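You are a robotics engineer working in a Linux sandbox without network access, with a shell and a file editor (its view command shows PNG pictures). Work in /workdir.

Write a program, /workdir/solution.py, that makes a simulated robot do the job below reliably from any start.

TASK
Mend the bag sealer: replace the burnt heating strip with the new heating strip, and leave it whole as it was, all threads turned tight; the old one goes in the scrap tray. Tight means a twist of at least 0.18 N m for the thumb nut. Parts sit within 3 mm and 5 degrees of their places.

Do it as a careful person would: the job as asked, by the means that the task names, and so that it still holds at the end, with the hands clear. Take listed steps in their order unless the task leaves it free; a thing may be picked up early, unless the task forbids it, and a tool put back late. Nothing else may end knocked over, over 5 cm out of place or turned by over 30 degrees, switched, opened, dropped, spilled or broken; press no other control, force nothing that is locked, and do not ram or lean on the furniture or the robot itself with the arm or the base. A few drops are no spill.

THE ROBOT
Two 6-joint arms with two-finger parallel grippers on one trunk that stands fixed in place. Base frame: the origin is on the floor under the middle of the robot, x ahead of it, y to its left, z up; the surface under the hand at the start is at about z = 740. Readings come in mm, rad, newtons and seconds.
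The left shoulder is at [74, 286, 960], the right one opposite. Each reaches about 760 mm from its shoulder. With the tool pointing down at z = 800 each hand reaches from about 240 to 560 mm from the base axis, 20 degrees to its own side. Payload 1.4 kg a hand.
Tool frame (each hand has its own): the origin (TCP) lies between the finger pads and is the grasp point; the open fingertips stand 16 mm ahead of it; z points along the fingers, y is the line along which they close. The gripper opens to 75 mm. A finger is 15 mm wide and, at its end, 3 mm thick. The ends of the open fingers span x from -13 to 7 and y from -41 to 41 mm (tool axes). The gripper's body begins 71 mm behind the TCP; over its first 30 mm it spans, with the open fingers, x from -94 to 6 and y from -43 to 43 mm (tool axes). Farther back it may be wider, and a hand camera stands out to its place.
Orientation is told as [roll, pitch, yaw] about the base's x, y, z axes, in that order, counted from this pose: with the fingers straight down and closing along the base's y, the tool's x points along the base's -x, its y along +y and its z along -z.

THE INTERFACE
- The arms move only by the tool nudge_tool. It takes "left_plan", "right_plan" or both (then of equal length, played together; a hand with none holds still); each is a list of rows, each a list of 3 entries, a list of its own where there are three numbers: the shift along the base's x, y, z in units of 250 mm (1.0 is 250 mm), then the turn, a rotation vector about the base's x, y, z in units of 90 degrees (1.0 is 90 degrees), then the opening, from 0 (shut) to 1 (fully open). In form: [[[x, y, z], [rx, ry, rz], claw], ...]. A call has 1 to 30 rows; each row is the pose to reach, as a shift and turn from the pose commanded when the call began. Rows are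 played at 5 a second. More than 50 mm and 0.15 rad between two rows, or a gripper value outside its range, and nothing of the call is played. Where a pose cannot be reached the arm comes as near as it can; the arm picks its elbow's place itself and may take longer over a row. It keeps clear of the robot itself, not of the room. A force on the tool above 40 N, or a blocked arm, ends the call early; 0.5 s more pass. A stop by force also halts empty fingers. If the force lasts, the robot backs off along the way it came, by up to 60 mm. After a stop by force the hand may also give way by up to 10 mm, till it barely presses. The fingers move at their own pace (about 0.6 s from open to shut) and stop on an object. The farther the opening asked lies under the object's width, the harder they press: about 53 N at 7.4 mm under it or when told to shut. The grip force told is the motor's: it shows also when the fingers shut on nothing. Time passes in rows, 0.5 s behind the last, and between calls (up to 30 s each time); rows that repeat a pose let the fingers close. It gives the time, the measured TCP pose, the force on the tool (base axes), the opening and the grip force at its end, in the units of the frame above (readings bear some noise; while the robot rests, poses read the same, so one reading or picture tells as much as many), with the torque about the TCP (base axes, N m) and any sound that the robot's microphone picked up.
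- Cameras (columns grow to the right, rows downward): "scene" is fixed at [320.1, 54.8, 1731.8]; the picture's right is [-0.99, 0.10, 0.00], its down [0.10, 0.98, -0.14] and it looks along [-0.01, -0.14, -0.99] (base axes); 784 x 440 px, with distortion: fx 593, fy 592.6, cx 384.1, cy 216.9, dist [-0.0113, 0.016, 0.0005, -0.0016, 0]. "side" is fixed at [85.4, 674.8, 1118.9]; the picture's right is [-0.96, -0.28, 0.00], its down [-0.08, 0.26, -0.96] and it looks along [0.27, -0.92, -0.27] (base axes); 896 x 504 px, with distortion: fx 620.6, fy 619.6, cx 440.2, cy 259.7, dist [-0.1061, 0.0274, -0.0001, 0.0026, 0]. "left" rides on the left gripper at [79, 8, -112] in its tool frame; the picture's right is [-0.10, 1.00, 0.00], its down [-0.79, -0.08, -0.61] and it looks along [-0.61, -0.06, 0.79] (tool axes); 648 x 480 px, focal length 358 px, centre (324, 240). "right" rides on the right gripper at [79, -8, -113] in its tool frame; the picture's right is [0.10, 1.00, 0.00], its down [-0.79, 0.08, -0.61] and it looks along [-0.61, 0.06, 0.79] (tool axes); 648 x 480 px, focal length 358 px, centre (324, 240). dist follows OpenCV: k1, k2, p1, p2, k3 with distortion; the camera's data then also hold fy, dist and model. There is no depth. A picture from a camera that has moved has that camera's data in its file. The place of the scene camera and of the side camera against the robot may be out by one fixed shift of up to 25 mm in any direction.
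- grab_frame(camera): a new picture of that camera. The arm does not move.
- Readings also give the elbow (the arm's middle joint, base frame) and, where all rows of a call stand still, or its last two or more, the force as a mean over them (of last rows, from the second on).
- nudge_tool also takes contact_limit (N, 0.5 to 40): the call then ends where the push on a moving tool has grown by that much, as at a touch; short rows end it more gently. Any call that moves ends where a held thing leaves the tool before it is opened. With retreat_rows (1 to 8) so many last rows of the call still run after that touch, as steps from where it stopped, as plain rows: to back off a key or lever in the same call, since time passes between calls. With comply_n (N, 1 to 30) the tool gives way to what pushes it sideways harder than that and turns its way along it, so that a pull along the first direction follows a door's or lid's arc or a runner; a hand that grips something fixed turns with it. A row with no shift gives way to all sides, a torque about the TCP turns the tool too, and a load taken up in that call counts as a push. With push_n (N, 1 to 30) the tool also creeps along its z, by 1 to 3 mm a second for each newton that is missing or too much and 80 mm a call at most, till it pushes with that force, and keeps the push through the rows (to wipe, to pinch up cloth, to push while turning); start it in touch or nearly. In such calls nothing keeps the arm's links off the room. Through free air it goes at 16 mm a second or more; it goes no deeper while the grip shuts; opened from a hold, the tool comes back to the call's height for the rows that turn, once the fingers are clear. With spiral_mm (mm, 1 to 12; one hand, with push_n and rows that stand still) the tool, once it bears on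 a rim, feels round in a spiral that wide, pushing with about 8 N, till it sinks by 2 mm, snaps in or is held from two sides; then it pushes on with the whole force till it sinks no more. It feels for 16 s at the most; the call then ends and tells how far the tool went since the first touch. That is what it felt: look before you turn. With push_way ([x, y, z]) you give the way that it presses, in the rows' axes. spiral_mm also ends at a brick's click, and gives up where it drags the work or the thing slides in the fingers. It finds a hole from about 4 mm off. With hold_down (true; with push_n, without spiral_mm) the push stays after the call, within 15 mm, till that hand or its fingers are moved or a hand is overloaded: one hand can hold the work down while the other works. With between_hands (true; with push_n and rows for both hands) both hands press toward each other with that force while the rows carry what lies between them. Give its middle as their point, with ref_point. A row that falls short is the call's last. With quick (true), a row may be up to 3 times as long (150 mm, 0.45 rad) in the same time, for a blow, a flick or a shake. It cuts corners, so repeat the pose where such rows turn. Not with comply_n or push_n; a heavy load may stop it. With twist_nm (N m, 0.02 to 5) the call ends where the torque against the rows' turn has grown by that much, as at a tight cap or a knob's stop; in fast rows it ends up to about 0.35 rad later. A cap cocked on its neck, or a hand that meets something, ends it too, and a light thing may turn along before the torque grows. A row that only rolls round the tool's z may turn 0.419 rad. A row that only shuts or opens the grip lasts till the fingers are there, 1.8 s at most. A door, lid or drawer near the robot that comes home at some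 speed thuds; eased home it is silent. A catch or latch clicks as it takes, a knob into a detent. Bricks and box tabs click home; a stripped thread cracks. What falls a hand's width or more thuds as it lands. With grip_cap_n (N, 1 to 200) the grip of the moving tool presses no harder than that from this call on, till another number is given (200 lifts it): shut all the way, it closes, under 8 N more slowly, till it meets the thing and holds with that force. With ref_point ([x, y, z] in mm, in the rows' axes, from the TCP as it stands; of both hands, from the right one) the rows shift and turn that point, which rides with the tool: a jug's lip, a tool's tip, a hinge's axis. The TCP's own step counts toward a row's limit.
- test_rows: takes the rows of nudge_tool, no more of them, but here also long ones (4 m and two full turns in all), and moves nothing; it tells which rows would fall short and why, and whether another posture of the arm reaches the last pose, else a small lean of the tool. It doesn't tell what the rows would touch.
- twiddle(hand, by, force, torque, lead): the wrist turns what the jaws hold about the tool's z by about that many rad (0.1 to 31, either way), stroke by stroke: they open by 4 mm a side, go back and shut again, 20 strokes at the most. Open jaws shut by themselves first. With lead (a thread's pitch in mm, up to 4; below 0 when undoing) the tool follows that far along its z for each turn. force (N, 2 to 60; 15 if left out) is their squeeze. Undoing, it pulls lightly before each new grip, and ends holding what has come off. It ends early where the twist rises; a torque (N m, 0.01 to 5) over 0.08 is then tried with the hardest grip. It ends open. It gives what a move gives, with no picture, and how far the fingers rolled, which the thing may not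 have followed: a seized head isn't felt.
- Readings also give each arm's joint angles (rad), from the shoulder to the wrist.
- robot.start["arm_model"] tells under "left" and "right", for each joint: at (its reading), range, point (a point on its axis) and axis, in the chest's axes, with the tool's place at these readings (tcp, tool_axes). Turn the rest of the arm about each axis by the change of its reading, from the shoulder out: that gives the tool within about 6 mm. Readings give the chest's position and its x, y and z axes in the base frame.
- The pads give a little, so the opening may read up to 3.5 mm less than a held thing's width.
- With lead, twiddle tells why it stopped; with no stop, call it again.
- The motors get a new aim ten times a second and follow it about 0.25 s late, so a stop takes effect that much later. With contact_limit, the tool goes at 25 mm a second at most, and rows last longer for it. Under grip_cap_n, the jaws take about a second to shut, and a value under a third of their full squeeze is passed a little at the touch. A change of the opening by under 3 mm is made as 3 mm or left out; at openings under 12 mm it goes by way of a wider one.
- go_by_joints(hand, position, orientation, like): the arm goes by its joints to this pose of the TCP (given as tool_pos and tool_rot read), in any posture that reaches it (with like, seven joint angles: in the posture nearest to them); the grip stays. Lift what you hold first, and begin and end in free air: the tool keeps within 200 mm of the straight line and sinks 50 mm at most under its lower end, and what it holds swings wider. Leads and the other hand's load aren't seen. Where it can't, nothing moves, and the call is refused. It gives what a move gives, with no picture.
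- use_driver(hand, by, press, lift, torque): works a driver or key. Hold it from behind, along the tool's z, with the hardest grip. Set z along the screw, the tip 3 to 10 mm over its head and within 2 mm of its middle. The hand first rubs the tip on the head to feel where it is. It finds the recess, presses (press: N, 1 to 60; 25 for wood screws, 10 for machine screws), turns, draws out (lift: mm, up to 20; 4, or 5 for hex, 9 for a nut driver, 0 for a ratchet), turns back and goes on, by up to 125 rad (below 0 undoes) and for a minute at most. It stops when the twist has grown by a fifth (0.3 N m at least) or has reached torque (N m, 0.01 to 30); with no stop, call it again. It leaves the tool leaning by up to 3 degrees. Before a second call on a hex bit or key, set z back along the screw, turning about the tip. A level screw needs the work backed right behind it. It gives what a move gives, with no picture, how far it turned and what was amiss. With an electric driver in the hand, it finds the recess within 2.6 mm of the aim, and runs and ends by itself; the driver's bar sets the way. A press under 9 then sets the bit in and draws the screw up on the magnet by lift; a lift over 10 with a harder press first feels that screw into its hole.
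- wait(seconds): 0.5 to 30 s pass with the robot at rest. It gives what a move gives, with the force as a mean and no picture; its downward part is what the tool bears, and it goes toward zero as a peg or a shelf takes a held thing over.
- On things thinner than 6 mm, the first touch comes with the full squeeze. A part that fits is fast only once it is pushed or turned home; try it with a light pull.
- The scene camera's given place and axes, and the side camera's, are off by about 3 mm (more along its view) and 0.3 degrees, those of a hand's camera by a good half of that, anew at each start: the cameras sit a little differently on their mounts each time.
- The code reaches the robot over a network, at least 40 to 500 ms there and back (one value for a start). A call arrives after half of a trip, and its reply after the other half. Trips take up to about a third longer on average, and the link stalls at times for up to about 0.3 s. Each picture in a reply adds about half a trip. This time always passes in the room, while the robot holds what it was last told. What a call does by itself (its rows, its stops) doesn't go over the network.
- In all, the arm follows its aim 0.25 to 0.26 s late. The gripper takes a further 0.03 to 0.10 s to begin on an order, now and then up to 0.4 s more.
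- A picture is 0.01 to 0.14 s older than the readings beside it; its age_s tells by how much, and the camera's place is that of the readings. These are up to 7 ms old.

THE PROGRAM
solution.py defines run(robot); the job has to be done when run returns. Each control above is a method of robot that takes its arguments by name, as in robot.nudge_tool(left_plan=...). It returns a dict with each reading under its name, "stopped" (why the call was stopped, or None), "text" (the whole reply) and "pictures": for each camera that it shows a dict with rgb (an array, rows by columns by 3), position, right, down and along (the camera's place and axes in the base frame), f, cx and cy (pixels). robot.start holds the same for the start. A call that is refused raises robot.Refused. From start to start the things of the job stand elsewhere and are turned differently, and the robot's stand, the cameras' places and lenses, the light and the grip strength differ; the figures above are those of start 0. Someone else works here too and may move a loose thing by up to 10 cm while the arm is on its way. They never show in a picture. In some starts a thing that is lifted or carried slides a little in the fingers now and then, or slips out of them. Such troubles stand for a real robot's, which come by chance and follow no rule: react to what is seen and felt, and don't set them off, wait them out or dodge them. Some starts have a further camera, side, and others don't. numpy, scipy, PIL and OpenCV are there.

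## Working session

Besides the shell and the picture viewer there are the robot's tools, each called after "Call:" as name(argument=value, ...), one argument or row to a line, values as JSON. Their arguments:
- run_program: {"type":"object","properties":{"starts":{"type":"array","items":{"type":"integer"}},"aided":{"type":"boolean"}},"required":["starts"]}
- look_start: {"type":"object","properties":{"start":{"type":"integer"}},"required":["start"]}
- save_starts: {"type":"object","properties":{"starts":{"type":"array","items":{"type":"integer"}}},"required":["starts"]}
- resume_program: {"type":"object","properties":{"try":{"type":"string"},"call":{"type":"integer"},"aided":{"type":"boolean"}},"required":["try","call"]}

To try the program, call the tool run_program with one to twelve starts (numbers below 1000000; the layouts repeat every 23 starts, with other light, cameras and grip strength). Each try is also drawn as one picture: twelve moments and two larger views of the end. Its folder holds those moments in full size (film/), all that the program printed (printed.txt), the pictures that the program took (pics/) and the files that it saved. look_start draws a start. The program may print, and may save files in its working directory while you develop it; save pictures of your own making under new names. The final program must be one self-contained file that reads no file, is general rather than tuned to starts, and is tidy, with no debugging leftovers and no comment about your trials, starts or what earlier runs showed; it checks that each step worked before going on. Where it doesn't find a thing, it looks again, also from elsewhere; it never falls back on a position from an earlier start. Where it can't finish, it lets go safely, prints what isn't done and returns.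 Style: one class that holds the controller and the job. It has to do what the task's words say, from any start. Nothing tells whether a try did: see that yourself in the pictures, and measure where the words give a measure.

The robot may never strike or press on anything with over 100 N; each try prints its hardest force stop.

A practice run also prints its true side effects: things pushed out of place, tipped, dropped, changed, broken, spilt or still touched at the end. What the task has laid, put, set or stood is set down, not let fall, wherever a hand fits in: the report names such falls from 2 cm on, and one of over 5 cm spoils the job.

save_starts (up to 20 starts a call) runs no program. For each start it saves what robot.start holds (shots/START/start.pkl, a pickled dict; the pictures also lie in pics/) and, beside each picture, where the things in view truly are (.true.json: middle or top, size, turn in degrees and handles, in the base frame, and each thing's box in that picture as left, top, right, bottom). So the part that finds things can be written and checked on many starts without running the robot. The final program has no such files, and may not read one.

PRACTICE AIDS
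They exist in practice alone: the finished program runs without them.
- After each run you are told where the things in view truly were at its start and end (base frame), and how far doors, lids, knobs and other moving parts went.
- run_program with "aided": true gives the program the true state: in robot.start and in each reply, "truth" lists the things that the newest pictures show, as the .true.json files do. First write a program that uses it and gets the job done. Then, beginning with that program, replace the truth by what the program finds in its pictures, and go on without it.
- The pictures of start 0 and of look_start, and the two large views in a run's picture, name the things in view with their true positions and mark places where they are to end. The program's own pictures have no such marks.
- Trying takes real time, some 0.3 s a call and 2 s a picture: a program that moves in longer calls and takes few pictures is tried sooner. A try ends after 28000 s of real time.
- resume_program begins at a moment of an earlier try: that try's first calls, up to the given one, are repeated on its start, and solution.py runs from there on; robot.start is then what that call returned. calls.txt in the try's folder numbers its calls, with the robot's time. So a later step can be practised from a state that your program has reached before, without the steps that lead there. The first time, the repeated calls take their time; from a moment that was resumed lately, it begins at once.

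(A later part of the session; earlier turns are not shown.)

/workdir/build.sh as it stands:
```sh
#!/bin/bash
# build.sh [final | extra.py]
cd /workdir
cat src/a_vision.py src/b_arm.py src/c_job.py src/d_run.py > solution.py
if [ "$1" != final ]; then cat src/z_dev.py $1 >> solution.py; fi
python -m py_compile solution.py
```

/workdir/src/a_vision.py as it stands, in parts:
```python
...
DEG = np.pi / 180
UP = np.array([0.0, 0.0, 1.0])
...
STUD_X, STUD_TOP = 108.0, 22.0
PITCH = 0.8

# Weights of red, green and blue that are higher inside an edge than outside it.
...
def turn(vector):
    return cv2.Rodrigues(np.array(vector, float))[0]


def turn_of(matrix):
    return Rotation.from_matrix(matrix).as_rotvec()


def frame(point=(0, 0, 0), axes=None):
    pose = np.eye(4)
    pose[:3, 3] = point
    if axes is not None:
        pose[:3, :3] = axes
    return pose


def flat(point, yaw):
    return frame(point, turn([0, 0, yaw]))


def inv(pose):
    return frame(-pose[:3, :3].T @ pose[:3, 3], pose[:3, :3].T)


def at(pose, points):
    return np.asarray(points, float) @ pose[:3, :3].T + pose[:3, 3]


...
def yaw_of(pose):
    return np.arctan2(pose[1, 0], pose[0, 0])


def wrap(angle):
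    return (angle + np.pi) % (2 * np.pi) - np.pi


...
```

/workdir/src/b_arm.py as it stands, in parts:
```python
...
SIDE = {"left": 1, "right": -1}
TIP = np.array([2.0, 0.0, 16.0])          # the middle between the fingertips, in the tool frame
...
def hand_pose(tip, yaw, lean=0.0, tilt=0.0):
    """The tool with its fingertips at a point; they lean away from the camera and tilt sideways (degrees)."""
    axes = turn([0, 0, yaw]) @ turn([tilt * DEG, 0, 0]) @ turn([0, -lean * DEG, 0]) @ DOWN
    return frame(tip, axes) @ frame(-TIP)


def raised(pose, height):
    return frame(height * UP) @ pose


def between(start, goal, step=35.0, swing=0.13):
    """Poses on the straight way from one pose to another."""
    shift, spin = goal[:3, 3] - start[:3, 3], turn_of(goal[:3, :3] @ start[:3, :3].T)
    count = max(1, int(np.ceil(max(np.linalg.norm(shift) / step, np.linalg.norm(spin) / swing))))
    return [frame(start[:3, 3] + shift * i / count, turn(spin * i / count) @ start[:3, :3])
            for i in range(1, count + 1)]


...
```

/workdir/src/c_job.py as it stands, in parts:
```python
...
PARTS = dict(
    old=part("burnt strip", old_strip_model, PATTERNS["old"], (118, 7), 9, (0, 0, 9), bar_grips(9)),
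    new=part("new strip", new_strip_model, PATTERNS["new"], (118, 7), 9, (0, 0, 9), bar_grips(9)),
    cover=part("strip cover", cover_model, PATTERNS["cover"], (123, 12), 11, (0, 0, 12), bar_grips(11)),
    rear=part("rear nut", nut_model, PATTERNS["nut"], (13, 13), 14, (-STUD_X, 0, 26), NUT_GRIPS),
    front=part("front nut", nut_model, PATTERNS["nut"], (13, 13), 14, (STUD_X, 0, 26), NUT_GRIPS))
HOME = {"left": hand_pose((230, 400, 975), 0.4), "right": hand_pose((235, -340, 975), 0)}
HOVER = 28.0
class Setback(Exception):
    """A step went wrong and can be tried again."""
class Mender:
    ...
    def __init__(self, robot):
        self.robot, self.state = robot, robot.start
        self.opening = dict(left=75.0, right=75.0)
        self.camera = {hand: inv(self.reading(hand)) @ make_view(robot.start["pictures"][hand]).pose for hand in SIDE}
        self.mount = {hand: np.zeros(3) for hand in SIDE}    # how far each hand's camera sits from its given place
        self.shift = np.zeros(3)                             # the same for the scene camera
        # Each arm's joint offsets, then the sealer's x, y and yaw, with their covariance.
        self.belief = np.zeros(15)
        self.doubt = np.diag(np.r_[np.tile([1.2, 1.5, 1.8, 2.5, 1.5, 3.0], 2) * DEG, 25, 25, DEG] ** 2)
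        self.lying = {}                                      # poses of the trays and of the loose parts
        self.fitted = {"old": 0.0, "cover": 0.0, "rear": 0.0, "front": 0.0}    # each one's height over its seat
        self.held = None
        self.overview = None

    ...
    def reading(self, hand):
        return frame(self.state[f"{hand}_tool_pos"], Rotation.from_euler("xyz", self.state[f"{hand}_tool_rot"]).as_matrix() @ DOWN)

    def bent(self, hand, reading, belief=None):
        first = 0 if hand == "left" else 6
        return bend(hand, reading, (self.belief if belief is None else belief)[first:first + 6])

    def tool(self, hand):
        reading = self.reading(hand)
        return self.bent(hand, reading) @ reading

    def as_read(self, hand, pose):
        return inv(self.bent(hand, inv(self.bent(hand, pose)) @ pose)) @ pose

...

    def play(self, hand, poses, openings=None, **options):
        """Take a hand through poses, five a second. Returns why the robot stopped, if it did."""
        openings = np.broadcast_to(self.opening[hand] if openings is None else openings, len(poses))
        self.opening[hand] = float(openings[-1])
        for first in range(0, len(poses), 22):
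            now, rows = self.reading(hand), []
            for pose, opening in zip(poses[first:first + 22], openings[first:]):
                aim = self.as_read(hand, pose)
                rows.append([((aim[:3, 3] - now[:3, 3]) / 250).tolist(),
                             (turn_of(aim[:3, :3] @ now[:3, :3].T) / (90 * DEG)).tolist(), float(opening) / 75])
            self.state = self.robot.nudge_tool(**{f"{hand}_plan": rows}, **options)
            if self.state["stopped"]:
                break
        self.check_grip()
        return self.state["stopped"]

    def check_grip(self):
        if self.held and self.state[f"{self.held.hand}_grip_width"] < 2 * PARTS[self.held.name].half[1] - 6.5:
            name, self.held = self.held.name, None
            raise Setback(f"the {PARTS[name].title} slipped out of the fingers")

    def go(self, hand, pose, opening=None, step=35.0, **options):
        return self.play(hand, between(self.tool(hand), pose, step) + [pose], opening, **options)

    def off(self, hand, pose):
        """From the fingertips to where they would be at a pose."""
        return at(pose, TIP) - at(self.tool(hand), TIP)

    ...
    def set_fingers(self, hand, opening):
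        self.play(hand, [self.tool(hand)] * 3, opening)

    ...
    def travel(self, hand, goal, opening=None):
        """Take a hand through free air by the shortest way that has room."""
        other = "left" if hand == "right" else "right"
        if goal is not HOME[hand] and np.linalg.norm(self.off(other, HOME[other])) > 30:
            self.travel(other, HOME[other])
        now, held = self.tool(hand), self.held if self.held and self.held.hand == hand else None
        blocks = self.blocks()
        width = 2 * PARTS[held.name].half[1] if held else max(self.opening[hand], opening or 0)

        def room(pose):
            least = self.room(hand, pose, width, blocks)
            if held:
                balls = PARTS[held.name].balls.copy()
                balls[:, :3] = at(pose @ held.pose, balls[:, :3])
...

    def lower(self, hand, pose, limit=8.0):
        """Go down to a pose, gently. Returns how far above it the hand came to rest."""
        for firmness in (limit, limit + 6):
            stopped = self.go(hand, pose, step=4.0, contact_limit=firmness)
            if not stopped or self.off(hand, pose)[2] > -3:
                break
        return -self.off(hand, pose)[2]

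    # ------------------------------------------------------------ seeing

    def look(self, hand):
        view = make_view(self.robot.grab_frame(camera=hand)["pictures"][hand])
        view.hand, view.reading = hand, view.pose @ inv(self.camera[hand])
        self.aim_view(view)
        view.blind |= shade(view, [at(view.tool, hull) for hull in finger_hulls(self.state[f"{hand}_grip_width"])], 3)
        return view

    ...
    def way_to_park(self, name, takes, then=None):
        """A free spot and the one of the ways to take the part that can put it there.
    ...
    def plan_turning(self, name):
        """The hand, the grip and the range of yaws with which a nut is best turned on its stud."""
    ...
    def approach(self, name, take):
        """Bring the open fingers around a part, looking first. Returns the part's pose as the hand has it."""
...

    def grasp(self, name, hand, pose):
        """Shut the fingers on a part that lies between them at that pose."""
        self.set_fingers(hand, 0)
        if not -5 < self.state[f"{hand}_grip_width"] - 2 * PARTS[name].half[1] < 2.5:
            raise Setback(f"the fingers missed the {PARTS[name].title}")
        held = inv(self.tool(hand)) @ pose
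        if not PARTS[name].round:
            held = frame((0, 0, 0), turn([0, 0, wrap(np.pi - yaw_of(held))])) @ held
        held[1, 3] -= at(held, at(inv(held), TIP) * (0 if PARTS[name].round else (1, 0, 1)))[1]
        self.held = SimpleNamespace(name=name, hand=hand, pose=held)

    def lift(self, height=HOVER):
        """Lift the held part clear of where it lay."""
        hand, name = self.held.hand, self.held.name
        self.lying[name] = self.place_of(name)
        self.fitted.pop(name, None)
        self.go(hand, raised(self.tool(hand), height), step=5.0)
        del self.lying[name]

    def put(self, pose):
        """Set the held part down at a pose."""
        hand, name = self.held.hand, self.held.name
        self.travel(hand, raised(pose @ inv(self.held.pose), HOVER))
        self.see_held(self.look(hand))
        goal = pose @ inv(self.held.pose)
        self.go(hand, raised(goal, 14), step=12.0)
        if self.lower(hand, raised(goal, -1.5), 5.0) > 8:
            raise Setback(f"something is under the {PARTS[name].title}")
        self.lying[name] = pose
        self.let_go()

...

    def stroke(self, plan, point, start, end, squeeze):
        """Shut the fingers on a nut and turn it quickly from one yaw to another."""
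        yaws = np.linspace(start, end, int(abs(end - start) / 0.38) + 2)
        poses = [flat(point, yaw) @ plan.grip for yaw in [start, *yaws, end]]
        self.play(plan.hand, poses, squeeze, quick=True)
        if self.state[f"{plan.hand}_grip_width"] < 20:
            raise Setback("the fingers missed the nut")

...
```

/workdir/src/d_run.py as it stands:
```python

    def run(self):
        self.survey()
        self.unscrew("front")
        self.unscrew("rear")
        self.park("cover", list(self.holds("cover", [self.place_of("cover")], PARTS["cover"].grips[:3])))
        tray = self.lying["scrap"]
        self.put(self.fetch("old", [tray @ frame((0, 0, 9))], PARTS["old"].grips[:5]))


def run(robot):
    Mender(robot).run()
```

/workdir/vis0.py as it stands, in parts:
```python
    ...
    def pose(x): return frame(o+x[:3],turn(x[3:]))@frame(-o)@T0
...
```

```bash
cd /workdir && grep -n 'nudge' runs/012_start4/log.txt | sed -n '42,58p' | cut -c1-230; cat runs/012_start4/printed.txt | tail; tail -5 runs/012_start4/calls.txt
```

```text
73: 121.6 #51   nudge l n10 d[ 4.  -0.3  1.2] r[  -2.4   -3.7 -137.3] {'quick': True} -> [463.0, 86.2, 854.9] F[-2.0, 0.5, -0.6] M[0.01, -0.02, 0.03] w37.4 0N 
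74: 124.3 #52   nudge l n10 d[-3.8 -0.8 -1.4] r[  2.2   4.  137.2] {'quick': True} -> [460.3, 86.9, 855.3] F[-0.7, 0.5, 0.6] M[-0.01, -0.02, -0.01] w23.8 50N 
75: 127.0 #53   nudge l n10 d[ 4.   0.4 -1.4] r[  -2.2   -3.8 -137.2] {'quick': True} -> [463.3, 85.2, 851.6] F[-0.1, 0.2, -0.4] M[-0.04, 0.01, -0.02] w36.7 0N 
76: 129.6 #54   nudge l n10 d[-4.2  0.2  2.2] r[  2.1   3.6 137.2] {'quick': True} -> [460.0, 87.1, 854.2] F[-1.1, 0.6, 0.8] M[-0.01, 0.03, -0.02] w24.2 50N 
77: 132.3 #55   nudge l n10 d[ 4.2  0.2 -0. ] r[  -2.4   -4.  -137.5] {'quick': True} -> [463.7, 86.0, 854.6] F[1.8, -1.1, -0.8] M[0.0, 0.03, 0.03] w37.2 0N 
78: 134.9 #56   nudge l n10 d[-4.6 -0.6 -0.4] r[  2.2   4.1 137.3] {'quick': True} -> [460.1, 87.2, 853.9] F[0.1, 1.4, 0.1] M[-0.02, -0.03, 0.01] w24.2 50N 
79: 137.8 #57   nudge l n11 d[1.1 1.  0.3] r[ -0.8  -1.5 -68.8]  -> [463.1, 86.2, 854.0] F[1.0, 0.0, -0.7] M[0.03, -0.11, 0.04] w24.2 50N 
80: 139.0 #58   nudge l n3 d[0. 0. 0.] r[-0.  0.  0.]  -> [463.1, 86.2, 854.0] F[0.8, 1.1, 0.5] M[0.03, -0.08, 0.02] w24.2 51N 
81: 141.2 #59   nudge l n7 d[-0.  0. 12.] r[-0.  0.  0.] {'contact_limit': 9} -> [463.4, 86.7, 854.1] F[-0.4, 0.4, 1.7] M[0.03, 0.02, 0.0] w24.2 50N ["stopped in row 7 (left hand): the force on the tool changed by as much as was a
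82: 143.2 #60   nudge l n7 d[0.8 0.6 0.2] r[ -1.5  -1.6 -68.8] {'quick': True} -> [464.1, 86.7, 857.0] F[1.4, 0.0, 0.5] M[-0.02, 0.02, -0.01] w37.2 0N 
83: 145.9 #61   nudge l n10 d[-5.  -1.3 -2.7] r[  2.5   4.2 137.5] {'quick': True} -> [459.7, 86.3, 857.1] F[1.0, -0.3, 2.1] M[0.08, 0.01, -0.02] w24.2 50N 
84: 148.5 #62   nudge l n10 d[ 4.5  1.  -2.5] r[  -2.2   -4.4 -137.2] {'quick': True} -> [463.4, 87.1, 850.3] F[-1.2, -0.2, -0.6] M[-0.02, 0.0, 0.0] w37.2 0N 
85: 151.4 #63   nudge l n10 d[-4.3 -1.7  4.3] r[  2.4   4.3 137.1] {'quick': True} -> [458.8, 86.1, 855.4] F[-1.7, 1.7, -0.5] M[0.0, -0.03, 0.0] w24.0 50N 
86: 154.2 #64   nudge l n11 d[ 2.4  2.1 -0.7] r[ -1.3  -2.  -68.9]  -> [462.4, 88.2, 850.9] F[0.3, -0.5, -0.5] M[0.02, 0.0, 0.05] w24.0 50N 
87: 155.5 #65   nudge l n3 d[0. 0. 0.] r[-0.  0.  0.]  -> [462.4, 88.3, 850.9] F[0.5, -0.8, -1.8] M[0.04, 0.01, 0.01] w24.0 50N 
88: 157.5 #66   nudge l n7 d[-0.  0. 12.] r[-0.  0.  0.] {'contact_limit': 9} -> [462.0, 87.9, 851.4] F[1.0, 0.4, -7.6] M[-0.02, -0.02, 0.03] w24.0 50N 
89: 159.6 #67   nudge l n7 d[ 2.2 -0.6  3.4] r[ -1.8  -2.  -68.9] {'quick': True} -> [464.3, 87.1, 870.5] F[0.4, -1.0, -0.5] M[-0.02, 0.03, 0.0] w37.0 0N 
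EXC Setback('the fingers missed the nut')
cpu 12
64 154.2 s nudge_tool
65 155.5 s nudge_tool
66 157.5 s nudge_tool
67 159.6 s nudge_tool
68 162.2 s nudge_tool
```

```bash
cd /workdir && python - <<'EOF'
import re
s=open('src/c_job.py').read()
s=s.replace('''        self.opening = dict(left=75.0, right=75.0)
''','''        self.opening = dict(left=75.0, right=75.0)
        self.sent = {hand: self.reading(hand) for hand in SIDE}    # the reading that the last command stands for
''')
old=s[s.index('    def play(self, hand'):s.index('    def check_grip')]
new='''    def play(self, hand, poses, openings=None, touching=False, **options):
        """Take a hand through poses, five a second. Returns why the robot stopped, if it did.

        What the hand falls short in free air is made up for in the next move; not so when it is touching.
        """
        openings = np.broadcast_to(self.opening[hand] if openings is None else openings, len(poses))
        self.opening[hand] = float(openings[-1])
        for first in range(0, len(poses), 22):
            sent, aims = self.sent[hand], [self.as_read(hand, pose) for pose in poses[first:first + 22]]
            rows = [[((aim[:3, 3] - sent[:3, 3]) / 250).tolist(), (turn_of(aim[:3, :3] @ sent[:3, :3].T) / (90 * DEG)).tolist(),
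                     float(opening) / 75] for aim, opening in zip(aims, openings[first:])]
            self.state = self.robot.nudge_tool(**{f"{hand}_plan": rows}, **options)
            self.sent[hand] = aims[-1] if touching and not self.state["stopped"] else self.reading(hand)
            if self.state["stopped"]:
                break
        self.check_grip()
        return self.state["stopped"]

'''
s=s.replace(old,new)
s=s.replace('''    def as_read(self, hand, pose):''','''    def aim(self, hand):
        return self.bent(hand, self.sent[hand]) @ self.sent[hand]

    def as_read(self, hand, pose):''')
s=s.replace('between(self.tool(hand), pose, step) + [pose]','between(self.aim(hand), pose, step) + [pose]')
s=s.replace('self.play(hand, [self.tool(hand)] * 3, opening)','self.play(hand, [self.aim(hand)] * 3, opening, True)')
s=s.replace('now, held = self.tool(hand), self.held if','now, held = self.aim(hand), self.held if')
old=s[s.index('    def lower(self, hand'):s.index('    # ------------------------------------------------------------ seeing')]
new='''    def lower(self, hand, pose):
        """Go down to a pose, gently. Returns how far above it the hand came to rest."""
        self.go(hand, pose, step=4.0, touching=True, contact_limit=15)
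        return -self.off(hand, pose)[2]

'''
s=s.replace(old,new)
old=s[s.index('    def stroke(self, plan'):]
new='''    def stroke(self, plan, point, start, end, squeeze, pull=0):
        """Swing the open fingers back around a nut, shut them, and turn it quickly from one yaw to another."""
        now = start + wrap(yaw_of(self.aim(plan.hand) @ inv(plan.grip)) - (start + end) / 2) + (end - start) / 2
        back, forth = (np.linspace(a, b, int(abs(b - a) / 0.38) + 2) for a, b in ((now, start), (start, end)))
        poses = [flat(point, yaw) @ plan.grip for yaw in [*back, start, *forth, end]]
        poses += [raised(poses[-1], height) for height in range(2, pull + 1, 2)]
        openings = [37] * (len(back) + 1) + [squeeze] * (len(poses) - len(back) - 1)
        self.play(plan.hand, [self.aim(plan.hand)] + poses, [37] + openings, True, quick=True)
        if self.state[f"{plan.hand}_grip_width"] < 21:
            raise Setback("the fingers missed the nut")

    def unscrew(self, name):
        """Turn a nut off its stud and put it on the table."""
        plan = self.plan_turning(name)
        hand, thing = plan.hand, PARTS[name]
        _, spot = self.way_to_park(name, [plan])
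        point = self.approach(name, plan)[:3, 3]
        for _ in range(60):
            rise = min(PITCH * (plan.high - plan.low) / (2 * np.pi), THREAD - self.fitted[name])
            self.fitted[name] += rise
            point = point + rise * UP
            self.stroke(plan, point, plan.low, plan.high, 17)
            if self.fitted[name] < THREAD - 0.5:
                continue
            before, aim = self.tool(hand), self.aim(hand)
            self.go(hand, raised(aim, 9), step=2.5, touching=True)
            if self.off(hand, before)[2] < -3.5:
                self.go(hand, raised(aim, 15), step=2.5, touching=True)
            if self.off(hand, before)[2] < -9:
                self.hold(name, hand, raised(flat(point, plan.high), -self.off(hand, before)[2]))
                del self.fitted[name]
                self.go(hand, raised(plan.pose @ plan.grip, HOVER + THREAD))
                return self.put(spot)
            self.go(hand, aim, touching=True)
        raise Setback(f"the {thing.title} doesn't come off")
'''
s=s.replace(old,new)
old=s[s.index('    def grasp(self, name'):s.index('    def lift(self')]
new='''    def grasp(self, name, hand, pose):
        """Shut the fingers on a part that lies between them at that pose."""
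        self.set_fingers(hand, 0)
        if not -5 < self.state[f"{hand}_grip_width"] - 2 * PARTS[name].half[1] < 2.5:
            raise Setback(f"the fingers missed the {PARTS[name].title}")
        self.hold(name, hand, pose)

    def hold(self, name, hand, pose):
        """Note that the shut fingers hold a part that was at that pose, and have drawn it to their middle."""
        held = inv(self.tool(hand)) @ pose
        if not PARTS[name].round:
            held = frame((0, 0, 0), turn([0, 0, wrap(np.pi - yaw_of(held))])) @ held
        held[1, 3] -= at(held, at(inv(held), TIP) * (0 if PARTS[name].round else (1, 0, 1)))[1]
        self.held = SimpleNamespace(name=name, hand=hand, pose=held)

'''
s=s.replace(old,new)
s=s.replace("if self.lower(hand, raised(goal, -1.5), 5.0) > 8:","if self.lower(hand, raised(goal, -3)) > 9:")
s=s.replace(", squeeze, pull=0):",", squeeze):").replace("        poses += [raised(poses[-1], height) for height in range(2, pull + 1, 2)]\n","")
open('src/c_job.py','w').write(s)
a=open('src/a_vision.py').read()
a=a.replace("PITCH = 0.8\n","PITCH, THREAD = 0.8, 5.2     # a nut comes off its thread this high over its seat\n")
open('src/a_vision.py','w').write(a)
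EOF
grep -n "def let_go" -A5 src/c_job.py
```

```text
451:    def let_go(self):
452-        hand, thing, self.held = self.held.hand, PARTS[self.held.name], None
453-        self.set_fingers(hand, 2 * thing.half[1] + 10)
454-        self.go(hand, raised(self.tool(hand), HOVER), step=12.0)
455-
456-    def fetch(self, name, goals, grips):
```

```bash
cd /workdir && ./build.sh && echo ok
```

```text
ok
```

Call:
run_program(
  starts=[4,9,14,20,2,16],
  aided=true,
)

```text
start 4: the program ran to its end; ended at 126 s after 41 calls; force stops 0; side effects: none; picture: runs/013_start4/film.png
truly, at the start (base frame, mm): bag sealer middle [442.0, -47.0, 803.0], turned -97.0 degrees; new heating strip middle [243.0, -80.0, 748.0], turned 88.0 degrees; strip cover middle [450.0, -20.0, 823.0], turned -97.0 degrees; thumb nut middle [463.0, 87.0, 836.0], turned -97.0 degrees; thumb nut middle [436.0, -127.0, 836.0], turned -97.0 degrees; scrap tray top [344.0, 268.0, 744.0], turned 178.0 degrees; sealer arm middle [410.0, -319.0, 958.0], turned to 140.0 degrees (shut 0.0, open 140.0); spares tray middle [248.0, -53.0, 748.0], turned -90.0 degrees; scrap tray middle [344.0, 268.0, 748.0], turned 178.0 degrees
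truly, at the end (base frame, mm): bag sealer middle [441.0, -47.0, 803.0], turned -97.0 degrees; new heating strip middle [243.0, -80.0, 748.0], turned 88.0 degrees; strip cover middle [448.0, -19.0, 823.0], turned -97.0 degrees; thumb nut middle [461.0, 88.0, 841.0], turned -55.0 degrees; thumb nut middle [435.0, -126.0, 836.0], turned -97.0 degrees; scrap tray top [344.0, 268.0, 744.0], turned 178.0 degrees; sealer arm middle [412.0, -319.0, 958.0], turned to 140.0 degrees (shut 0.0, open 140.0); bag sealer leaflet middle [675.0, 57.0, 873.0], turned -85.0 degrees; scrap tray middle [344.0, 268.0, 748.0], turned 178.0 degrees; spares tray middle [248.0, -53.0, 748.0], turned -90.0 degrees
truly, parts that move: sealer arm turns from 0 (shut) to 140 (open) degrees: 140 at the start, 140 to 140 on the way, 140 at the end
EXC Setback('the fingers missed the nut')
cpu 12

start 9: the program ran to its end; ended at 265 s after 80 calls; force stops 0; side effects: none; picture: runs/013_start9/film.png
truly, at the start (base frame, mm): bag sealer middle [434.0, -133.0, 803.0], turned -99.0 degrees; new heating strip middle [178.0, -143.0, 744.0], turned 90.0 degrees; strip cover middle [443.0, -106.0, 823.0], turned -99.0 degrees; thumb nut middle [460.0, 0.0, 836.0], turned -99.0 degrees; thumb nut middle [425.0, -213.0, 836.0], turned -99.0 degrees; scrap tray top [326.0, 144.0, 744.0], turned -178.0 degrees; spares tray middle [271.0, -161.0, 748.0], turned -92.0 degrees; sealer arm middle [394.0, -405.0, 958.0], turned to 140.0 degrees (shut 0.0, open 140.0); scrap tray middle [326.0, 144.0, 748.0], turned -178.0 degrees; bag sealer leaflet middle [676.0, -97.0, 873.0], turned -81.0 degrees
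truly, at the end (base frame, mm): bag sealer middle [434.0, -134.0, 803.0], turned -99.0 degrees; new heating strip middle [178.0, -143.0, 744.0], turned 90.0 degrees; strip cover middle [443.0, -106.0, 823.0], turned -99.0 degrees; thumb nut middle [374.0, 48.0, 747.0], turned -106.0 degrees; thumb nut middle [525.0, -208.0, 747.0], turned -99.0 degrees; scrap tray top [326.0, 144.0, 744.0], turned -178.0 degrees; bag sealer leaflet middle [676.0, -97.0, 873.0], turned -81.0 degrees; spares tray middle [271.0, -161.0, 748.0], turned -92.0 degrees; sealer arm middle [394.0, -405.0, 958.0], turned to 140.0 degrees (shut 0.0, open 140.0); scrap tray middle [326.0, 144.0, 748.0], turned -178.0 degrees
truly, parts that move: sealer arm turns from 0 (shut) to 140 (open) degrees: 140 at the start, 140 to 140 on the way, 140 at the end
EXC Setback('no place to put the strip cover down')
cpu 17

start 14: the program ran to its end; ended at 46 s after 22 calls; force stops 0; side effects: none; picture: runs/013_start14/film.png
truly, at the start (base frame, mm): bag sealer middle [502.0, -123.0, 803.0], turned -110.0 degrees; new heating strip middle [325.0, -65.0, 748.0], turned -87.0 degrees; strip cover middle [516.0, -98.0, 823.0], turned -110.0 degrees; thumb nut middle [553.0, 3.0, 836.0], turned -110.0 degrees; thumb nut middle [478.0, -200.0, 836.0], turned -110.0 degrees; scrap tray top [406.0, 271.0, 744.0], turned 169.0 degrees; sealer arm middle [410.0, -382.0, 958.0], turned to 140.0 degrees (shut 0.0, open 140.0); spares tray middle [320.0, -65.0, 748.0], turned -87.0 degrees; scrap tray middle [406.0, 271.0, 748.0], turned 169.0 degrees
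truly, at the end (base frame, mm): bag sealer middle [502.0, -123.0, 803.0], turned -110.0 degrees; new heating strip middle [325.0, -65.0, 748.0], turned -87.0 degrees; strip cover middle [516.0, -98.0, 823.0], turned -110.0 degrees; thumb nut middle [553.0, 3.0, 836.0], turned -110.0 degrees; thumb nut middle [478.0, -200.0, 836.0], turned -110.0 degrees; scrap tray top [406.0, 271.0, 744.0], turned 169.0 degrees; bag sealer leaflet middle [726.0, 11.0, 873.0], turned -88.0 degrees; sealer arm middle [410.0, -382.0, 958.0], turned to 140.0 degrees (shut 0.0, open 140.0); spares tray middle [320.0, -65.0, 748.0], turned -87.0 degrees; scrap tray middle [406.0, 271.0, 748.0], turned 169.0 degrees
truly, parts that move: sealer arm turns from 0 (shut) to 140 (open) degrees: 140 at the start, 140 to 140 on the way, 140 at the end
EXC Setback("the fingers don't get around the front nut")
cpu 10

start 20: the program ran to its end; ended at 44 s after 23 calls; force stops 0; side effects: none; picture: runs/013_start20/film.png
truly, at the start (base frame, mm): bag sealer middle [531.0, -188.0, 803.0], turned -92.0 degrees; new heating strip middle [346.0, -244.0, 748.0], turned 82.0 degrees; strip cover middle [536.0, -160.0, 823.0], turned -92.0 degrees; thumb nut middle [540.0, -52.0, 836.0], turned -92.0 degrees; thumb nut middle [532.0, -268.0, 836.0], turned -92.0 degrees; scrap tray top [433.0, 180.0, 744.0], turned 162.0 degrees; spares tray middle [350.0, -227.0, 748.0], turned -102.0 degrees; sealer arm middle [525.0, -462.0, 958.0], turned to 140.0 degrees (shut 0.0, open 140.0); scrap tray middle [433.0, 180.0, 748.0], turned 162.0 degrees
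truly, at the end (base frame, mm): bag sealer middle [531.0, -188.0, 803.0], turned -92.0 degrees; new heating strip middle [346.0, -244.0, 748.0], turned 82.0 degrees; strip cover middle [536.0, -160.0, 823.0], turned -92.0 degrees; thumb nut middle [540.0, -52.0, 836.0], turned -92.0 degrees; thumb nut middle [532.0, -268.0, 836.0], turned -92.0 degrees; scrap tray top [433.0, 180.0, 744.0], turned 162.0 degrees; bag sealer leaflet middle [774.0, -102.0, 873.0], turned -92.0 degrees; spares tray middle [350.0, -227.0, 748.0], turned -102.0 degrees; scrap tray middle [433.0, 180.0, 748.0], turned 162.0 degrees; sealer arm middle [525.0, -462.0, 958.0], turned to 140.0 degrees (shut 0.0, open 140.0)
truly, parts that move: sealer arm turns from 0 (shut) to 140 (open) degrees: 140 at the start, 140 to 140 on the way, 140 at the end
EXC Setback("the fingers don't get around the front nut")
cpu 10

start 2: the program ran to its end; ended at 123 s after 40 calls; force stops 0; side effects: none; picture: runs/013_start2/film.png
truly, at the start (base frame, mm): bag sealer middle [446.0, -79.0, 803.0], turned -88.0 degrees; new heating strip middle [237.0, -75.0, 748.0], turned -92.0 degrees; strip cover middle [449.0, -51.0, 823.0], turned -88.0 degrees; thumb nut middle [445.0, 57.0, 836.0], turned -88.0 degrees; thumb nut middle [454.0, -159.0, 836.0], turned -88.0 degrees; burnt heating strip middle [449.0, -51.0, 821.0], turned -88.0 degrees; scrap tray top [366.0, 228.0, 744.0], turned -161.0 degrees; sealer arm middle [461.0, -353.0, 958.0], turned to 140.0 degrees (shut 0.0, open 140.0); spares tray middle [232.0, -75.0, 748.0], turned -92.0 degrees; scrap tray middle [366.0, 228.0, 748.0], turned -161.0 degrees; bag sealer leaflet middle [673.0, -18.0, 873.0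], turned -95.0 degrees
truly, at the end (base frame, mm): bag sealer middle [446.0, -79.0, 803.0], turned -88.0 degrees; new heating strip middle [237.0, -75.0, 748.0], turned -92.0 degrees; strip cover middle [449.0, -51.0, 823.0], turned -88.0 degrees; thumb nut middle [444.0, 57.0, 841.0], turned -56.0 degrees; thumb nut middle [453.0, -159.0, 836.0], turned -88.0 degrees; burnt heating strip middle [449.0, -51.0, 821.0], turned -88.0 degrees; scrap tray top [366.0, 228.0, 744.0], turned -161.0 degrees; bag sealer leaflet middle [673.0, -18.0, 873.0], turned -95.0 degrees; sealer arm middle [462.0, -353.0, 958.0], turned to 140.0 degrees (shut 0.0, open 140.0); scrap tray middle [366.0, 228.0, 748.0], turned -161.0 degrees; spares tray middle [232.0, -75.0, 748.0], turned -92.0 degrees
truly, parts that move: sealer arm turns from 0 (shut) to 140 (open) degrees: 140 at the start, 140 to 140 on the way, 140 at the end
EXC Setback('the fingers missed the nut')
cpu 11

start 16: the program ran to its end; ended at 267 s after 94 calls; force stops 0; side effects: bag sealer is still touched; picture: runs/013_start16/film.png
truly, at the start (base frame, mm): bag sealer middle [443.0, -125.0, 803.0], turned -69.0 degrees; new heating strip middle [261.0, -130.0, 748.0], turned -85.0 degrees; strip cover middle [437.0, -98.0, 823.0], turned -69.0 degrees; thumb nut middle [399.0, 3.0, 836.0], turned -69.0 degrees; thumb nut middle [476.0, -199.0, 836.0], turned -69.0 degrees; scrap tray top [338.0, 145.0, 744.0], turned -172.0 degrees; scrap tray middle [338.0, 145.0, 748.0], turned -172.0 degrees; sealer arm middle [545.0, -380.0, 958.0], turned to 140.0 degrees (shut 0.0, open 140.0); spares tray middle [256.0, -131.0, 748.0], turned -85.0 degrees; bag sealer leaflet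 middle [679.0, -91.0, 873.0], turned -95.0 degrees
truly, at the end (base frame, mm): bag sealer middle [443.0, -125.0, 803.0], turned -69.0 degrees; new heating strip middle [261.0, -130.0, 748.0], turned -85.0 degrees; strip cover middle [436.0, -98.0, 823.0], turned -69.0 degrees; thumb nut middle [523.0, 25.0, 747.0], turned -86.0 degrees; thumb nut middle [385.0, -240.0, 747.0], turned -10.0 degrees; scrap tray top [338.0, 145.0, 744.0], turned -172.0 degrees; spares tray middle [256.0, -131.0, 748.0], turned -85.0 degrees; scrap tray middle [338.0, 145.0, 748.0], turned -172.0 degrees; bag sealer leaflet middle [679.0, -91.0, 873.0], turned -95.0 degrees; sealer arm middle [545.0, -379.0, 958.0], turned to 140.0 degrees (shut 0.0, open 140.0)
truly, parts that move: sealer arm turns from 0 (shut) to 140 (open) degrees: 140 at the start, 140 to 140 on the way, 140 at the end
EXC Setback('the fingers missed the strip cover')
cpu 15
```

```bash
cd /workdir; for s in 4 2; do echo == $s; grep -v '^ *File\|^    ' runs/013_start$s/log.txt | tail -n 9 | cut -c1-200; done; for s in 14 20; do echo == $s; grep -v '^ *File\|^    ' runs/013_start$s/log.txt | tail -n 14 | cut -c1-220; done
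```

```text
== 4
 112.7 #36   nudge l n19 d[-0.   0.   0.3] r[-0. -0. -0.] {'quick': True} -> [459.6, 86.8, 853.0] F[0.3, 1.1, 2.1] M[-0.15, -0.13, -0.05] w24.2 50N 
 117.6 #37   nudge l n19 d[-0.   0.   0.3] r[-0. -0. -0.] {'quick': True} -> [459.6, 86.6, 853.8] F[-0.1, 0.7, 2.1] M[0.04, 0.0, 0.0] w24.0 51N 
 119.2 #38   nudge l n5 d[-0.  0.  9.] r[-0.  0.  0.]  -> [459.4, 86.9, 857.9] F[0.0, 0.2, 0.8] M[0.04, -0.01, -0.02] w24.0 51N 
 120.7 #39   nudge l n4 d[-0.  0.  6.] r[-0. -0. -0.]  -> [457.4, 87.5, 862.2] F[0.0, -0.1, 0.1] M[-0.01, 0.01, 0.01] w24.0 50N 
 121.7 #40   nudge l n2 d[  0.  -0. -15.] r[0. 0. 0.]  -> [459.4, 86.9, 853.9] F[0.9, -0.2, 0.0] M[-0.03, 0.04, 0.0] w24.0 50N 
 126.4 #41   nudge l n19 d[-0.  -0.   0.3] r[ 0. -0. -0.] {'quick': True} -> [480.1, 80.9, 857.3] F[-0.7, -1.2, -0.5] M[0.04, -0.01, 0.02] w16.6 0N ['stopped in row 17 (left hand): the held thing left
 126.4 #41 !! SETBACK unscrew the fingers missed the nut
Traceback (most recent call last):
<run_path>.Setback: the fingers missed the nut
== 2
 110.4 #35   nudge l n19 d[-0.   0.   0.3] r[-0.  0.  0.] {'quick': True} -> [443.6, 56.0, 853.2] F[-1.3, 0.9, -0.1] M[0.02, -0.02, -0.03] w23.9 45N 
 115.0 #36   nudge l n19 d[-0.   0.   0.3] r[-0.  0.  0.] {'quick': True} -> [444.4, 56.1, 853.4] F[-0.9, -0.2, 0.8] M[0.01, -0.01, 0.01] w24.4 51N 
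 116.6 #37   nudge l n5 d[-0.  0.  9.] r[0. 0. 0.]  -> [444.2, 55.5, 858.7] F[-0.7, 0.6, -0.6] M[0.02, -0.02, 0.04] w24.4 50N 
 118.0 #38   nudge l n4 d[-0.  0.  6.] r[-0.  0.  0.]  -> [443.6, 56.0, 861.7] F[0.2, 0.1, -0.2] M[-0.02, 0.01, 0.01] w24.4 51N 
 119.0 #39   nudge l n2 d[  0.  -0. -15.] r[ 0. -0. -0.]  -> [443.9, 56.1, 853.2] F[0.0, -0.4, -0.3] M[0.22, 0.14, -0.05] w24.4 50N 
 123.3 #40   nudge l n19 d[-0.   0.   0.3] r[-0. -0. -0.] {'quick': True} -> [461.1, 52.2, 856.8] F[1.8, 0.9, -1.0] M[-0.01, -0.04, -0.03] w14.9 0N ['stopped in row 17 (left hand): the held thing left
 123.3 #40 !! SETBACK unscrew the fingers missed the nut
Traceback (most recent call last):
<run_path>.Setback: the fingers missed the nut
== 14
  31.5 #16 > way_to_park front
  31.5 #16    spot left [465.  20. 754.] [  0.    0.  -34.7] cpu 0.03
  31.5 #16 > approach front
  39.5 #17   nudge l n16 d[ 316.7 -387.1 -114.5] r[ -2.1 -36.5 -51.6]  -> [544.9, 13.2, 876.6] F[-1.5, 0.1, 0.7] M[0.01, 0.02, 0.02] w48.0 0N 
  39.5 #18 > see_sealer
  39.5 #18   locate 12 sealer_model span 8 share 0.93 chg [-0.19 -1.9  -0.12 -0.79 -0.18  0.29] sd [0.08 0.29 0.21 0.12 0.13 0.18]
  39.5 #18    belief [ 0.09 -0.73  1.22 -0.99 -0.3  -2.24  0.22 -0.42  0.43 -0.33  1.03  2.64] [515.82 -97.64  69.51] resid [-0.06 -0.85 -0.66 -0.52 -0.12  0.19]
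  42.0 #19   nudge l n3 d[  3.1  -6.4 -12.5] r[-0.2 -0.2 -0.4]  -> [549.2, 4.3, 864.1] F[0.2, 0.4, 0.0] M[-0.01, 0.03, 0.05] w38.0 0N 
  43.2 #20   nudge l n2 d[-1.2  2.5 -0. ] r[-0.   0.4  0.1]  -> [548.6, 5.4, 863.6] F[0.3, -0.5, -0.5] M[-0.02, -0.01, 0.02] w38.0 0N 
  44.4 #21   nudge l n2 d[-0.6  1.4  0.5] r[ 0.1 -0.1  0.1]  -> [546.7, 7.0, 859.8] F[-0.5, 0.5, -0.5] M[0.01, 0.0, 0.02] w38.0 0N 
  46.2 #22   nudge l n5 d[  1.3  -0.2 -14.8] r[-0.2 -0.5  0.1] {'contact_limit': 15} -> [548.9, 6.9, 851.3] F[0.3, -0.1, -0.2] M[0.02, 0.02, 0.01] w38.0 0N 
  46.2 #22 !! SETBACK approach the fingers don't get around the front nut
Traceback (most recent call last):
<run_path>.Setback: the fingers don't get around the front nut
== 20
  37.5 #17   nudge r n14 d[ 294.5  285.9 -113.9] r[  6.7 -29.9  26. ]  -> [536.3, -55.9, 877.3] F[-0.8, -0.4, 0.5] M[0.01, -0.01, 0.02] w47.9 0N 
  37.5 #18 > see_sealer
  37.5 #18   locate 12 sealer_model span 8 share 0.93 chg [ 3.55  4.93  2.71 -0.26 -0.78  0.03] sd [0.16 0.21 0.22 0.1  0.25 0.27]
  37.5 #18    belief [-2.09  0.01  0.42 -1.41 -2.15  0.2  -1.07 -0.7   1.57  0.36 -0.66 -4.28] [ 529.93 -168.15   87.34] resid [ 0.59  0.21  0.95 -0.08 -0.29  0.05]
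  39.3 #19   nudge r n2 d[-5.2  7.   3. ] r[ 0.4 -0.   0.4]  -> [531.6, -47.4, 877.5] F[1.2, 0.6, 0.0] M[-0.01, -0.02, 0.01] w47.9 0N 
  39.3 #20 > see_sealer
  39.3 #20   locate 13 sealer_model span 8 share 0.94 chg [ 0.03  0.02  1.6  -0.07 -0.31 -0.03] sd [0.15 0.23 0.22 0.1  0.25 0.28]
  39.3 #20    belief [-2.09  0.03  0.4  -1.41 -2.16  0.17 -1.06 -0.58  1.48  0.41 -0.65 -4.35] [ 530.01 -168.2    87.36] resid [-0.    0.04  0.55 -0.02 -0.23  0.01]
  41.0 #21   nudge r n2 d[-0.2 -2.1 -6.2] r[ 0.4 -0.1 -0.4]  -> [530.1, -48.9, 870.4] F[0.6, 0.2, -0.9] M[-0.03, 0.03, 0.0] w38.1 0N 
  42.2 #22   nudge r n2 d[ 1.3 -0.6  0.9] r[ 0.  -0.5 -0.4]  -> [531.3, -49.4, 870.6] F[1.1, 0.0, -0.1] M[-0.01, 0.02, 0.03] w38.1 0N 
  44.2 #23   nudge r n6 d[  0.3   0.  -18.4] r[ 0.  -0.1  0.3] {'contact_limit': 15} -> [532.9, -48.6, 858.5] F[-0.1, 0.2, 1.3] M[-0.02, -0.01, -0.02] w38.1 0N 
  44.2 #23 !! SETBACK approach the fingers don't get around the front nut
Traceback (most recent call last):
<run_path>.Setback: the fingers don't get around the front nut
```

```bash
cd /workdir && grep '#41 ' runs/013_start4/log.txt | cut -c150-600; grep 'plan ' runs/013_start*/log.txt | cut -c1-120; ls runs/013_start4/film
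```

```text
'stopped in row 17 (left hand): the held thing left the tool; the commanded pose is now the measured one']

runs/013_start14/log.txt:  31.5 #16    plan left lean 35.0 -76.07 13.93
runs/013_start16/log.txt:  28.6 #16    plan left lean 15.0 -109.17 28.34
runs/013_start16/log.txt: 132.3 #46    plan right lean 15.0 -65.73 19.27
runs/013_start2/log.txt:  28.7 #16    plan left lean 15.0 -100.82 36.69
runs/013_start20/log.txt:  30.2 #16    plan right lean 30.0 -37.83 92.17
runs/013_start4/log.txt:  29.1 #16    plan left lean 15.0 -97.1 40.41
runs/013_start9/log.txt:  34.1 #16    plan left lean 15.0 -105.43 32.08
runs/013_start9/log.txt: 144.6 #45    plan right lean 0.0 -26.15 93.85
00_0s.png
01_5s.png
02_12s.png
03_23s.png
04_29s.png
05_45s.png
06_54s.png
07_74s.png
08_93s.png
09_113s.png
10_119s.png
11_126s.png
```

View /workdir/runs/013_start4/film.png

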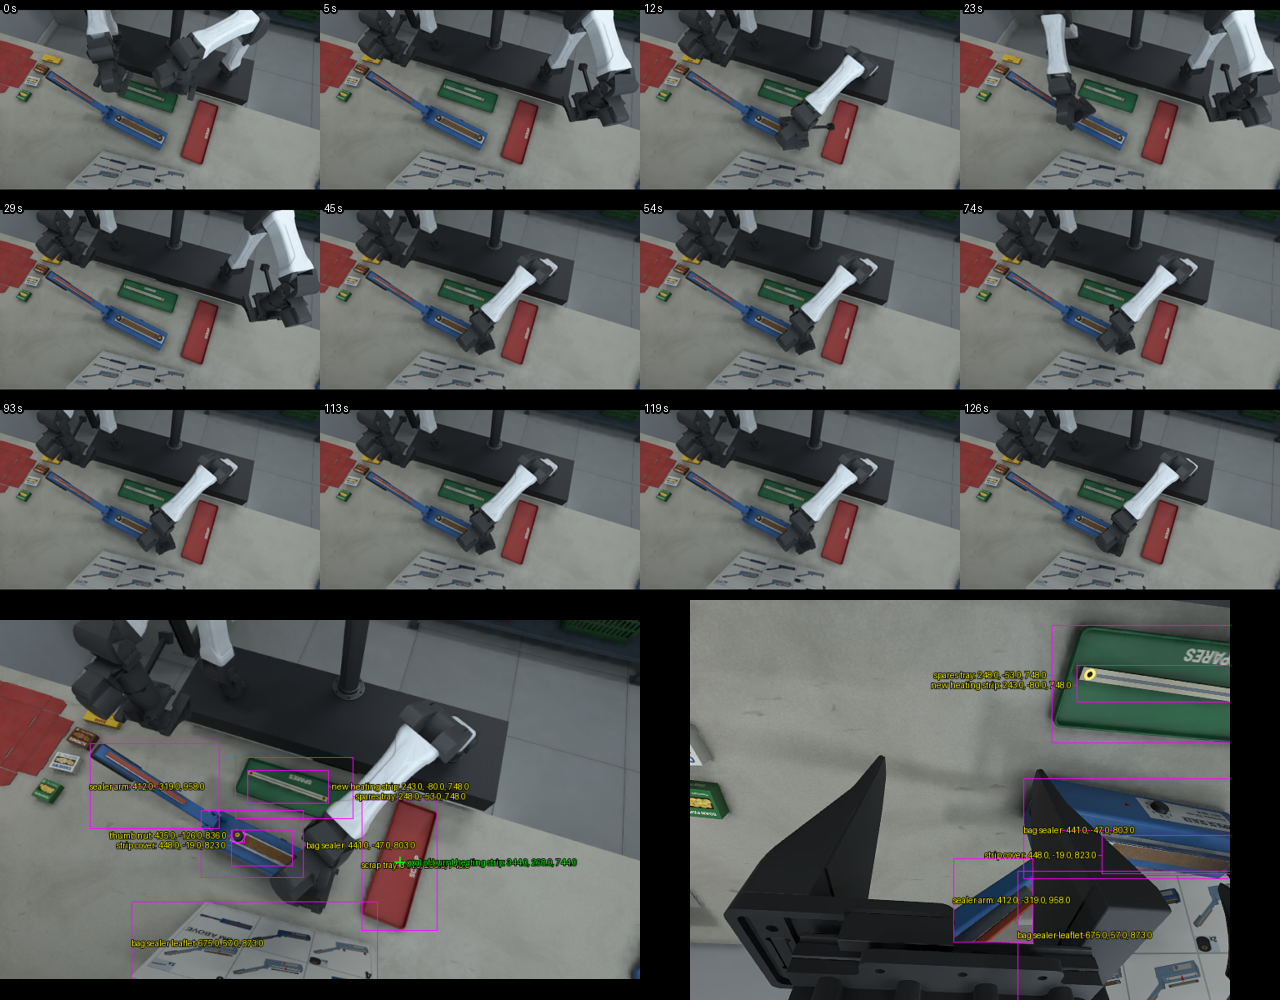

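```bash
cd /workdir
cat > x1.py <<'EOF'
def _todo(m):
    for hand, P in (('left', (480, 60, 900)), ('right', (450, -150, 900))):
        for h in SIDE: m.play(h, between(m.tool(h), HOME[h]) + [HOME[h]], 40)
        yaw = np.arctan2(P[1] - 300 * SIDE[hand], P[0] - 60)
        T = hand_pose(P, yaw, 15)
        m.go(hand, T); m.go(hand, T)
        out, tan = turn([0, 0, yaw]).T[:2]
        def rep(tag, G):
            e = m.off(hand, G); r = turn_of(G[:3, :3] @ m.tool(hand)[:3, :3].T) / DEG
            print(hand[0], tag, 'miss out/tan/z %.1f %.1f %.1f' % (e @ out, e @ tan, e[2]), 'rot', np.round([r @ out, r @ tan, r[2]], 2), 'F', m.state[hand + '_force'], file=_log)
        for tag, d in (('+z', UP), ('-z', -UP), ('+out', out), ('-out', -out), ('+tan', tan), ('-tan', -tan)):
            A = frame(-15 * d) @ T
            m.play(hand, between(m.aim(hand), A, 8) + [A] + between(A, T, 4) + [T], None, True); rep(tag, T)
        # same-way approach with small corrections
        rng = np.random.default_rng(1)
        for k in range(7):
            G = frame(np.r_[rng.normal(0, 1.2, 2), 0]) @ T
            A = frame(12 * UP + 5 * tan) @ G
            m.play(hand, between(m.aim(hand), A, 8) + [A] + between(A, G, 5) + [G], None, True); rep('same', G)
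            G = raised(G, -8); m.go(hand, G, step=4, touching=True); rep('  down', G)
_TODO = _todo
EOF
./build.sh x1.py
```

```text
(no output)
```

Call:
run_program(
  starts=[20,14,31],
  aided=true,
)

```text
start 20: the program ran to its end; ended at 99 s after 48 calls; force stops 0; side effects: none; picture: runs/014_start20/film.png
truly, at the start (base frame, mm): bag sealer middle [531.0, -188.0, 803.0], turned -92.0 degrees; new heating strip middle [346.0, -244.0, 748.0], turned 82.0 degrees; strip cover middle [536.0, -160.0, 823.0], turned -92.0 degrees; thumb nut middle [540.0, -52.0, 836.0], turned -92.0 degrees; thumb nut middle [532.0, -268.0, 836.0], turned -92.0 degrees; scrap tray top [433.0, 180.0, 744.0], turned 162.0 degrees; spares tray middle [350.0, -227.0, 748.0], turned -102.0 degrees; sealer arm middle [525.0, -462.0, 958.0], turned to 140.0 degrees (shut 0.0, open 140.0); scrap tray middle [433.0, 180.0, 748.0], turned 162.0 degrees
truly, at the end (base frame, mm): bag sealer middle [531.0, -188.0, 803.0], turned -92.0 degrees; new heating strip middle [346.0, -244.0, 748.0], turned 82.0 degrees; strip cover middle [536.0, -160.0, 823.0], turned -92.0 degrees; thumb nut middle [540.0, -52.0, 836.0], turned -92.0 degrees; thumb nut middle [532.0, -268.0, 836.0], turned -92.0 degrees; scrap tray top [433.0, 180.0, 744.0], turned 162.0 degrees; spares tray middle [350.0, -227.0, 748.0], turned -102.0 degrees; sealer arm middle [525.0, -462.0, 958.0], turned to 140.0 degrees (shut 0.0, open 140.0); bag sealer leaflet middle [774.0, -102.0, 873.0], turned -92.0 degrees; scrap tray middle [433.0, 180.0, 748.0], turned 162.0 degrees
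truly, parts that move: sealer arm turns from 0 (shut) to 140 (open) degrees: 140 at the start, 140 to 140 on the way, 140 at the end
cpu 1

start 14: the program ran to its end; ended at 99 s after 48 calls; force stops 0; side effects: none; picture: runs/014_start14/film.png
truly, at the start (base frame, mm): bag sealer middle [502.0, -123.0, 803.0], turned -110.0 degrees; new heating strip middle [325.0, -65.0, 748.0], turned -87.0 degrees; strip cover middle [516.0, -98.0, 823.0], turned -110.0 degrees; thumb nut middle [553.0, 3.0, 836.0], turned -110.0 degrees; thumb nut middle [478.0, -200.0, 836.0], turned -110.0 degrees; scrap tray top [406.0, 271.0, 744.0], turned 169.0 degrees; sealer arm middle [410.0, -382.0, 958.0], turned to 140.0 degrees (shut 0.0, open 140.0); spares tray middle [320.0, -65.0, 748.0], turned -87.0 degrees; scrap tray middle [406.0, 271.0, 748.0], turned 169.0 degrees
truly, at the end (base frame, mm): bag sealer middle [502.0, -123.0, 803.0], turned -110.0 degrees; new heating strip middle [325.0, -65.0, 748.0], turned -87.0 degrees; strip cover middle [516.0, -98.0, 823.0], turned -110.0 degrees; thumb nut middle [553.0, 3.0, 836.0], turned -110.0 degrees; thumb nut middle [478.0, -200.0, 836.0], turned -110.0 degrees; scrap tray top [406.0, 271.0, 744.0], turned 169.0 degrees; spares tray middle [320.0, -65.0, 748.0], turned -87.0 degrees; sealer arm middle [410.0, -382.0, 958.0], turned to 140.0 degrees (shut 0.0, open 140.0); scrap tray middle [406.0, 271.0, 748.0], turned 169.0 degrees; bag sealer leaflet middle [726.0, 11.0, 873.0], turned -88.0 degrees
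truly, parts that move: sealer arm turns from 0 (shut) to 140 (open) degrees: 140 at the start, 140 to 140 on the way, 140 at the end
cpu 1

start 31: the program ran to its end; ended at 96 s after 48 calls; force stops 0; side effects: none; picture: runs/014_start31/film.png
truly, at the start (base frame, mm): bag sealer middle [466.0, -63.0, 803.0], turned -75.0 degrees; new heating strip middle [288.0, -2.0, 748.0], turned -88.0 degrees; strip cover middle [462.0, -34.0, 823.0], turned -75.0 degrees; thumb nut middle [435.0, 70.0, 836.0], turned -75.0 degrees; thumb nut middle [490.0, -139.0, 836.0], turned -75.0 degrees; burnt heating strip middle [462.0, -34.0, 821.0], turned -75.0 degrees; scrap tray top [383.0, 276.0, 744.0], turned -176.0 degrees; scrap tray middle [383.0, 276.0, 748.0], turned -176.0 degrees; spares tray middle [284.0, -27.0, 748.0], turned -97.0 degrees; sealer arm middle [539.0, -327.0, 958.0], turned to 140.0 degrees (shut 0.0, open 140.0)
truly, at the end (base frame, mm): bag sealer middle [466.0, -63.0, 803.0], turned -75.0 degrees; new heating strip middle [288.0, -2.0, 748.0], turned -88.0 degrees; strip cover middle [462.0, -34.0, 823.0], turned -75.0 degrees; thumb nut middle [435.0, 70.0, 836.0], turned -75.0 degrees; thumb nut middle [490.0, -139.0, 836.0], turned -75.0 degrees; burnt heating strip middle [462.0, -34.0, 821.0], turned -75.0 degrees; scrap tray top [383.0, 276.0, 744.0], turned -176.0 degrees; sealer arm middle [539.0, -327.0, 958.0], turned to 140.0 degrees (shut 0.0, open 140.0); spares tray middle [284.0, -27.0, 748.0], turned -97.0 degrees; bag sealer leaflet middle [728.0, -60.0, 873.0], turned -84.0 degrees; scrap tray middle [383.0, 276.0, 748.0], turned -176.0 degrees
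truly, parts that move: sealer arm turns from 0 (shut) to 140 (open) degrees: 140 at the start, 140 to 140 on the way, 140 at the end
cpu 1
```

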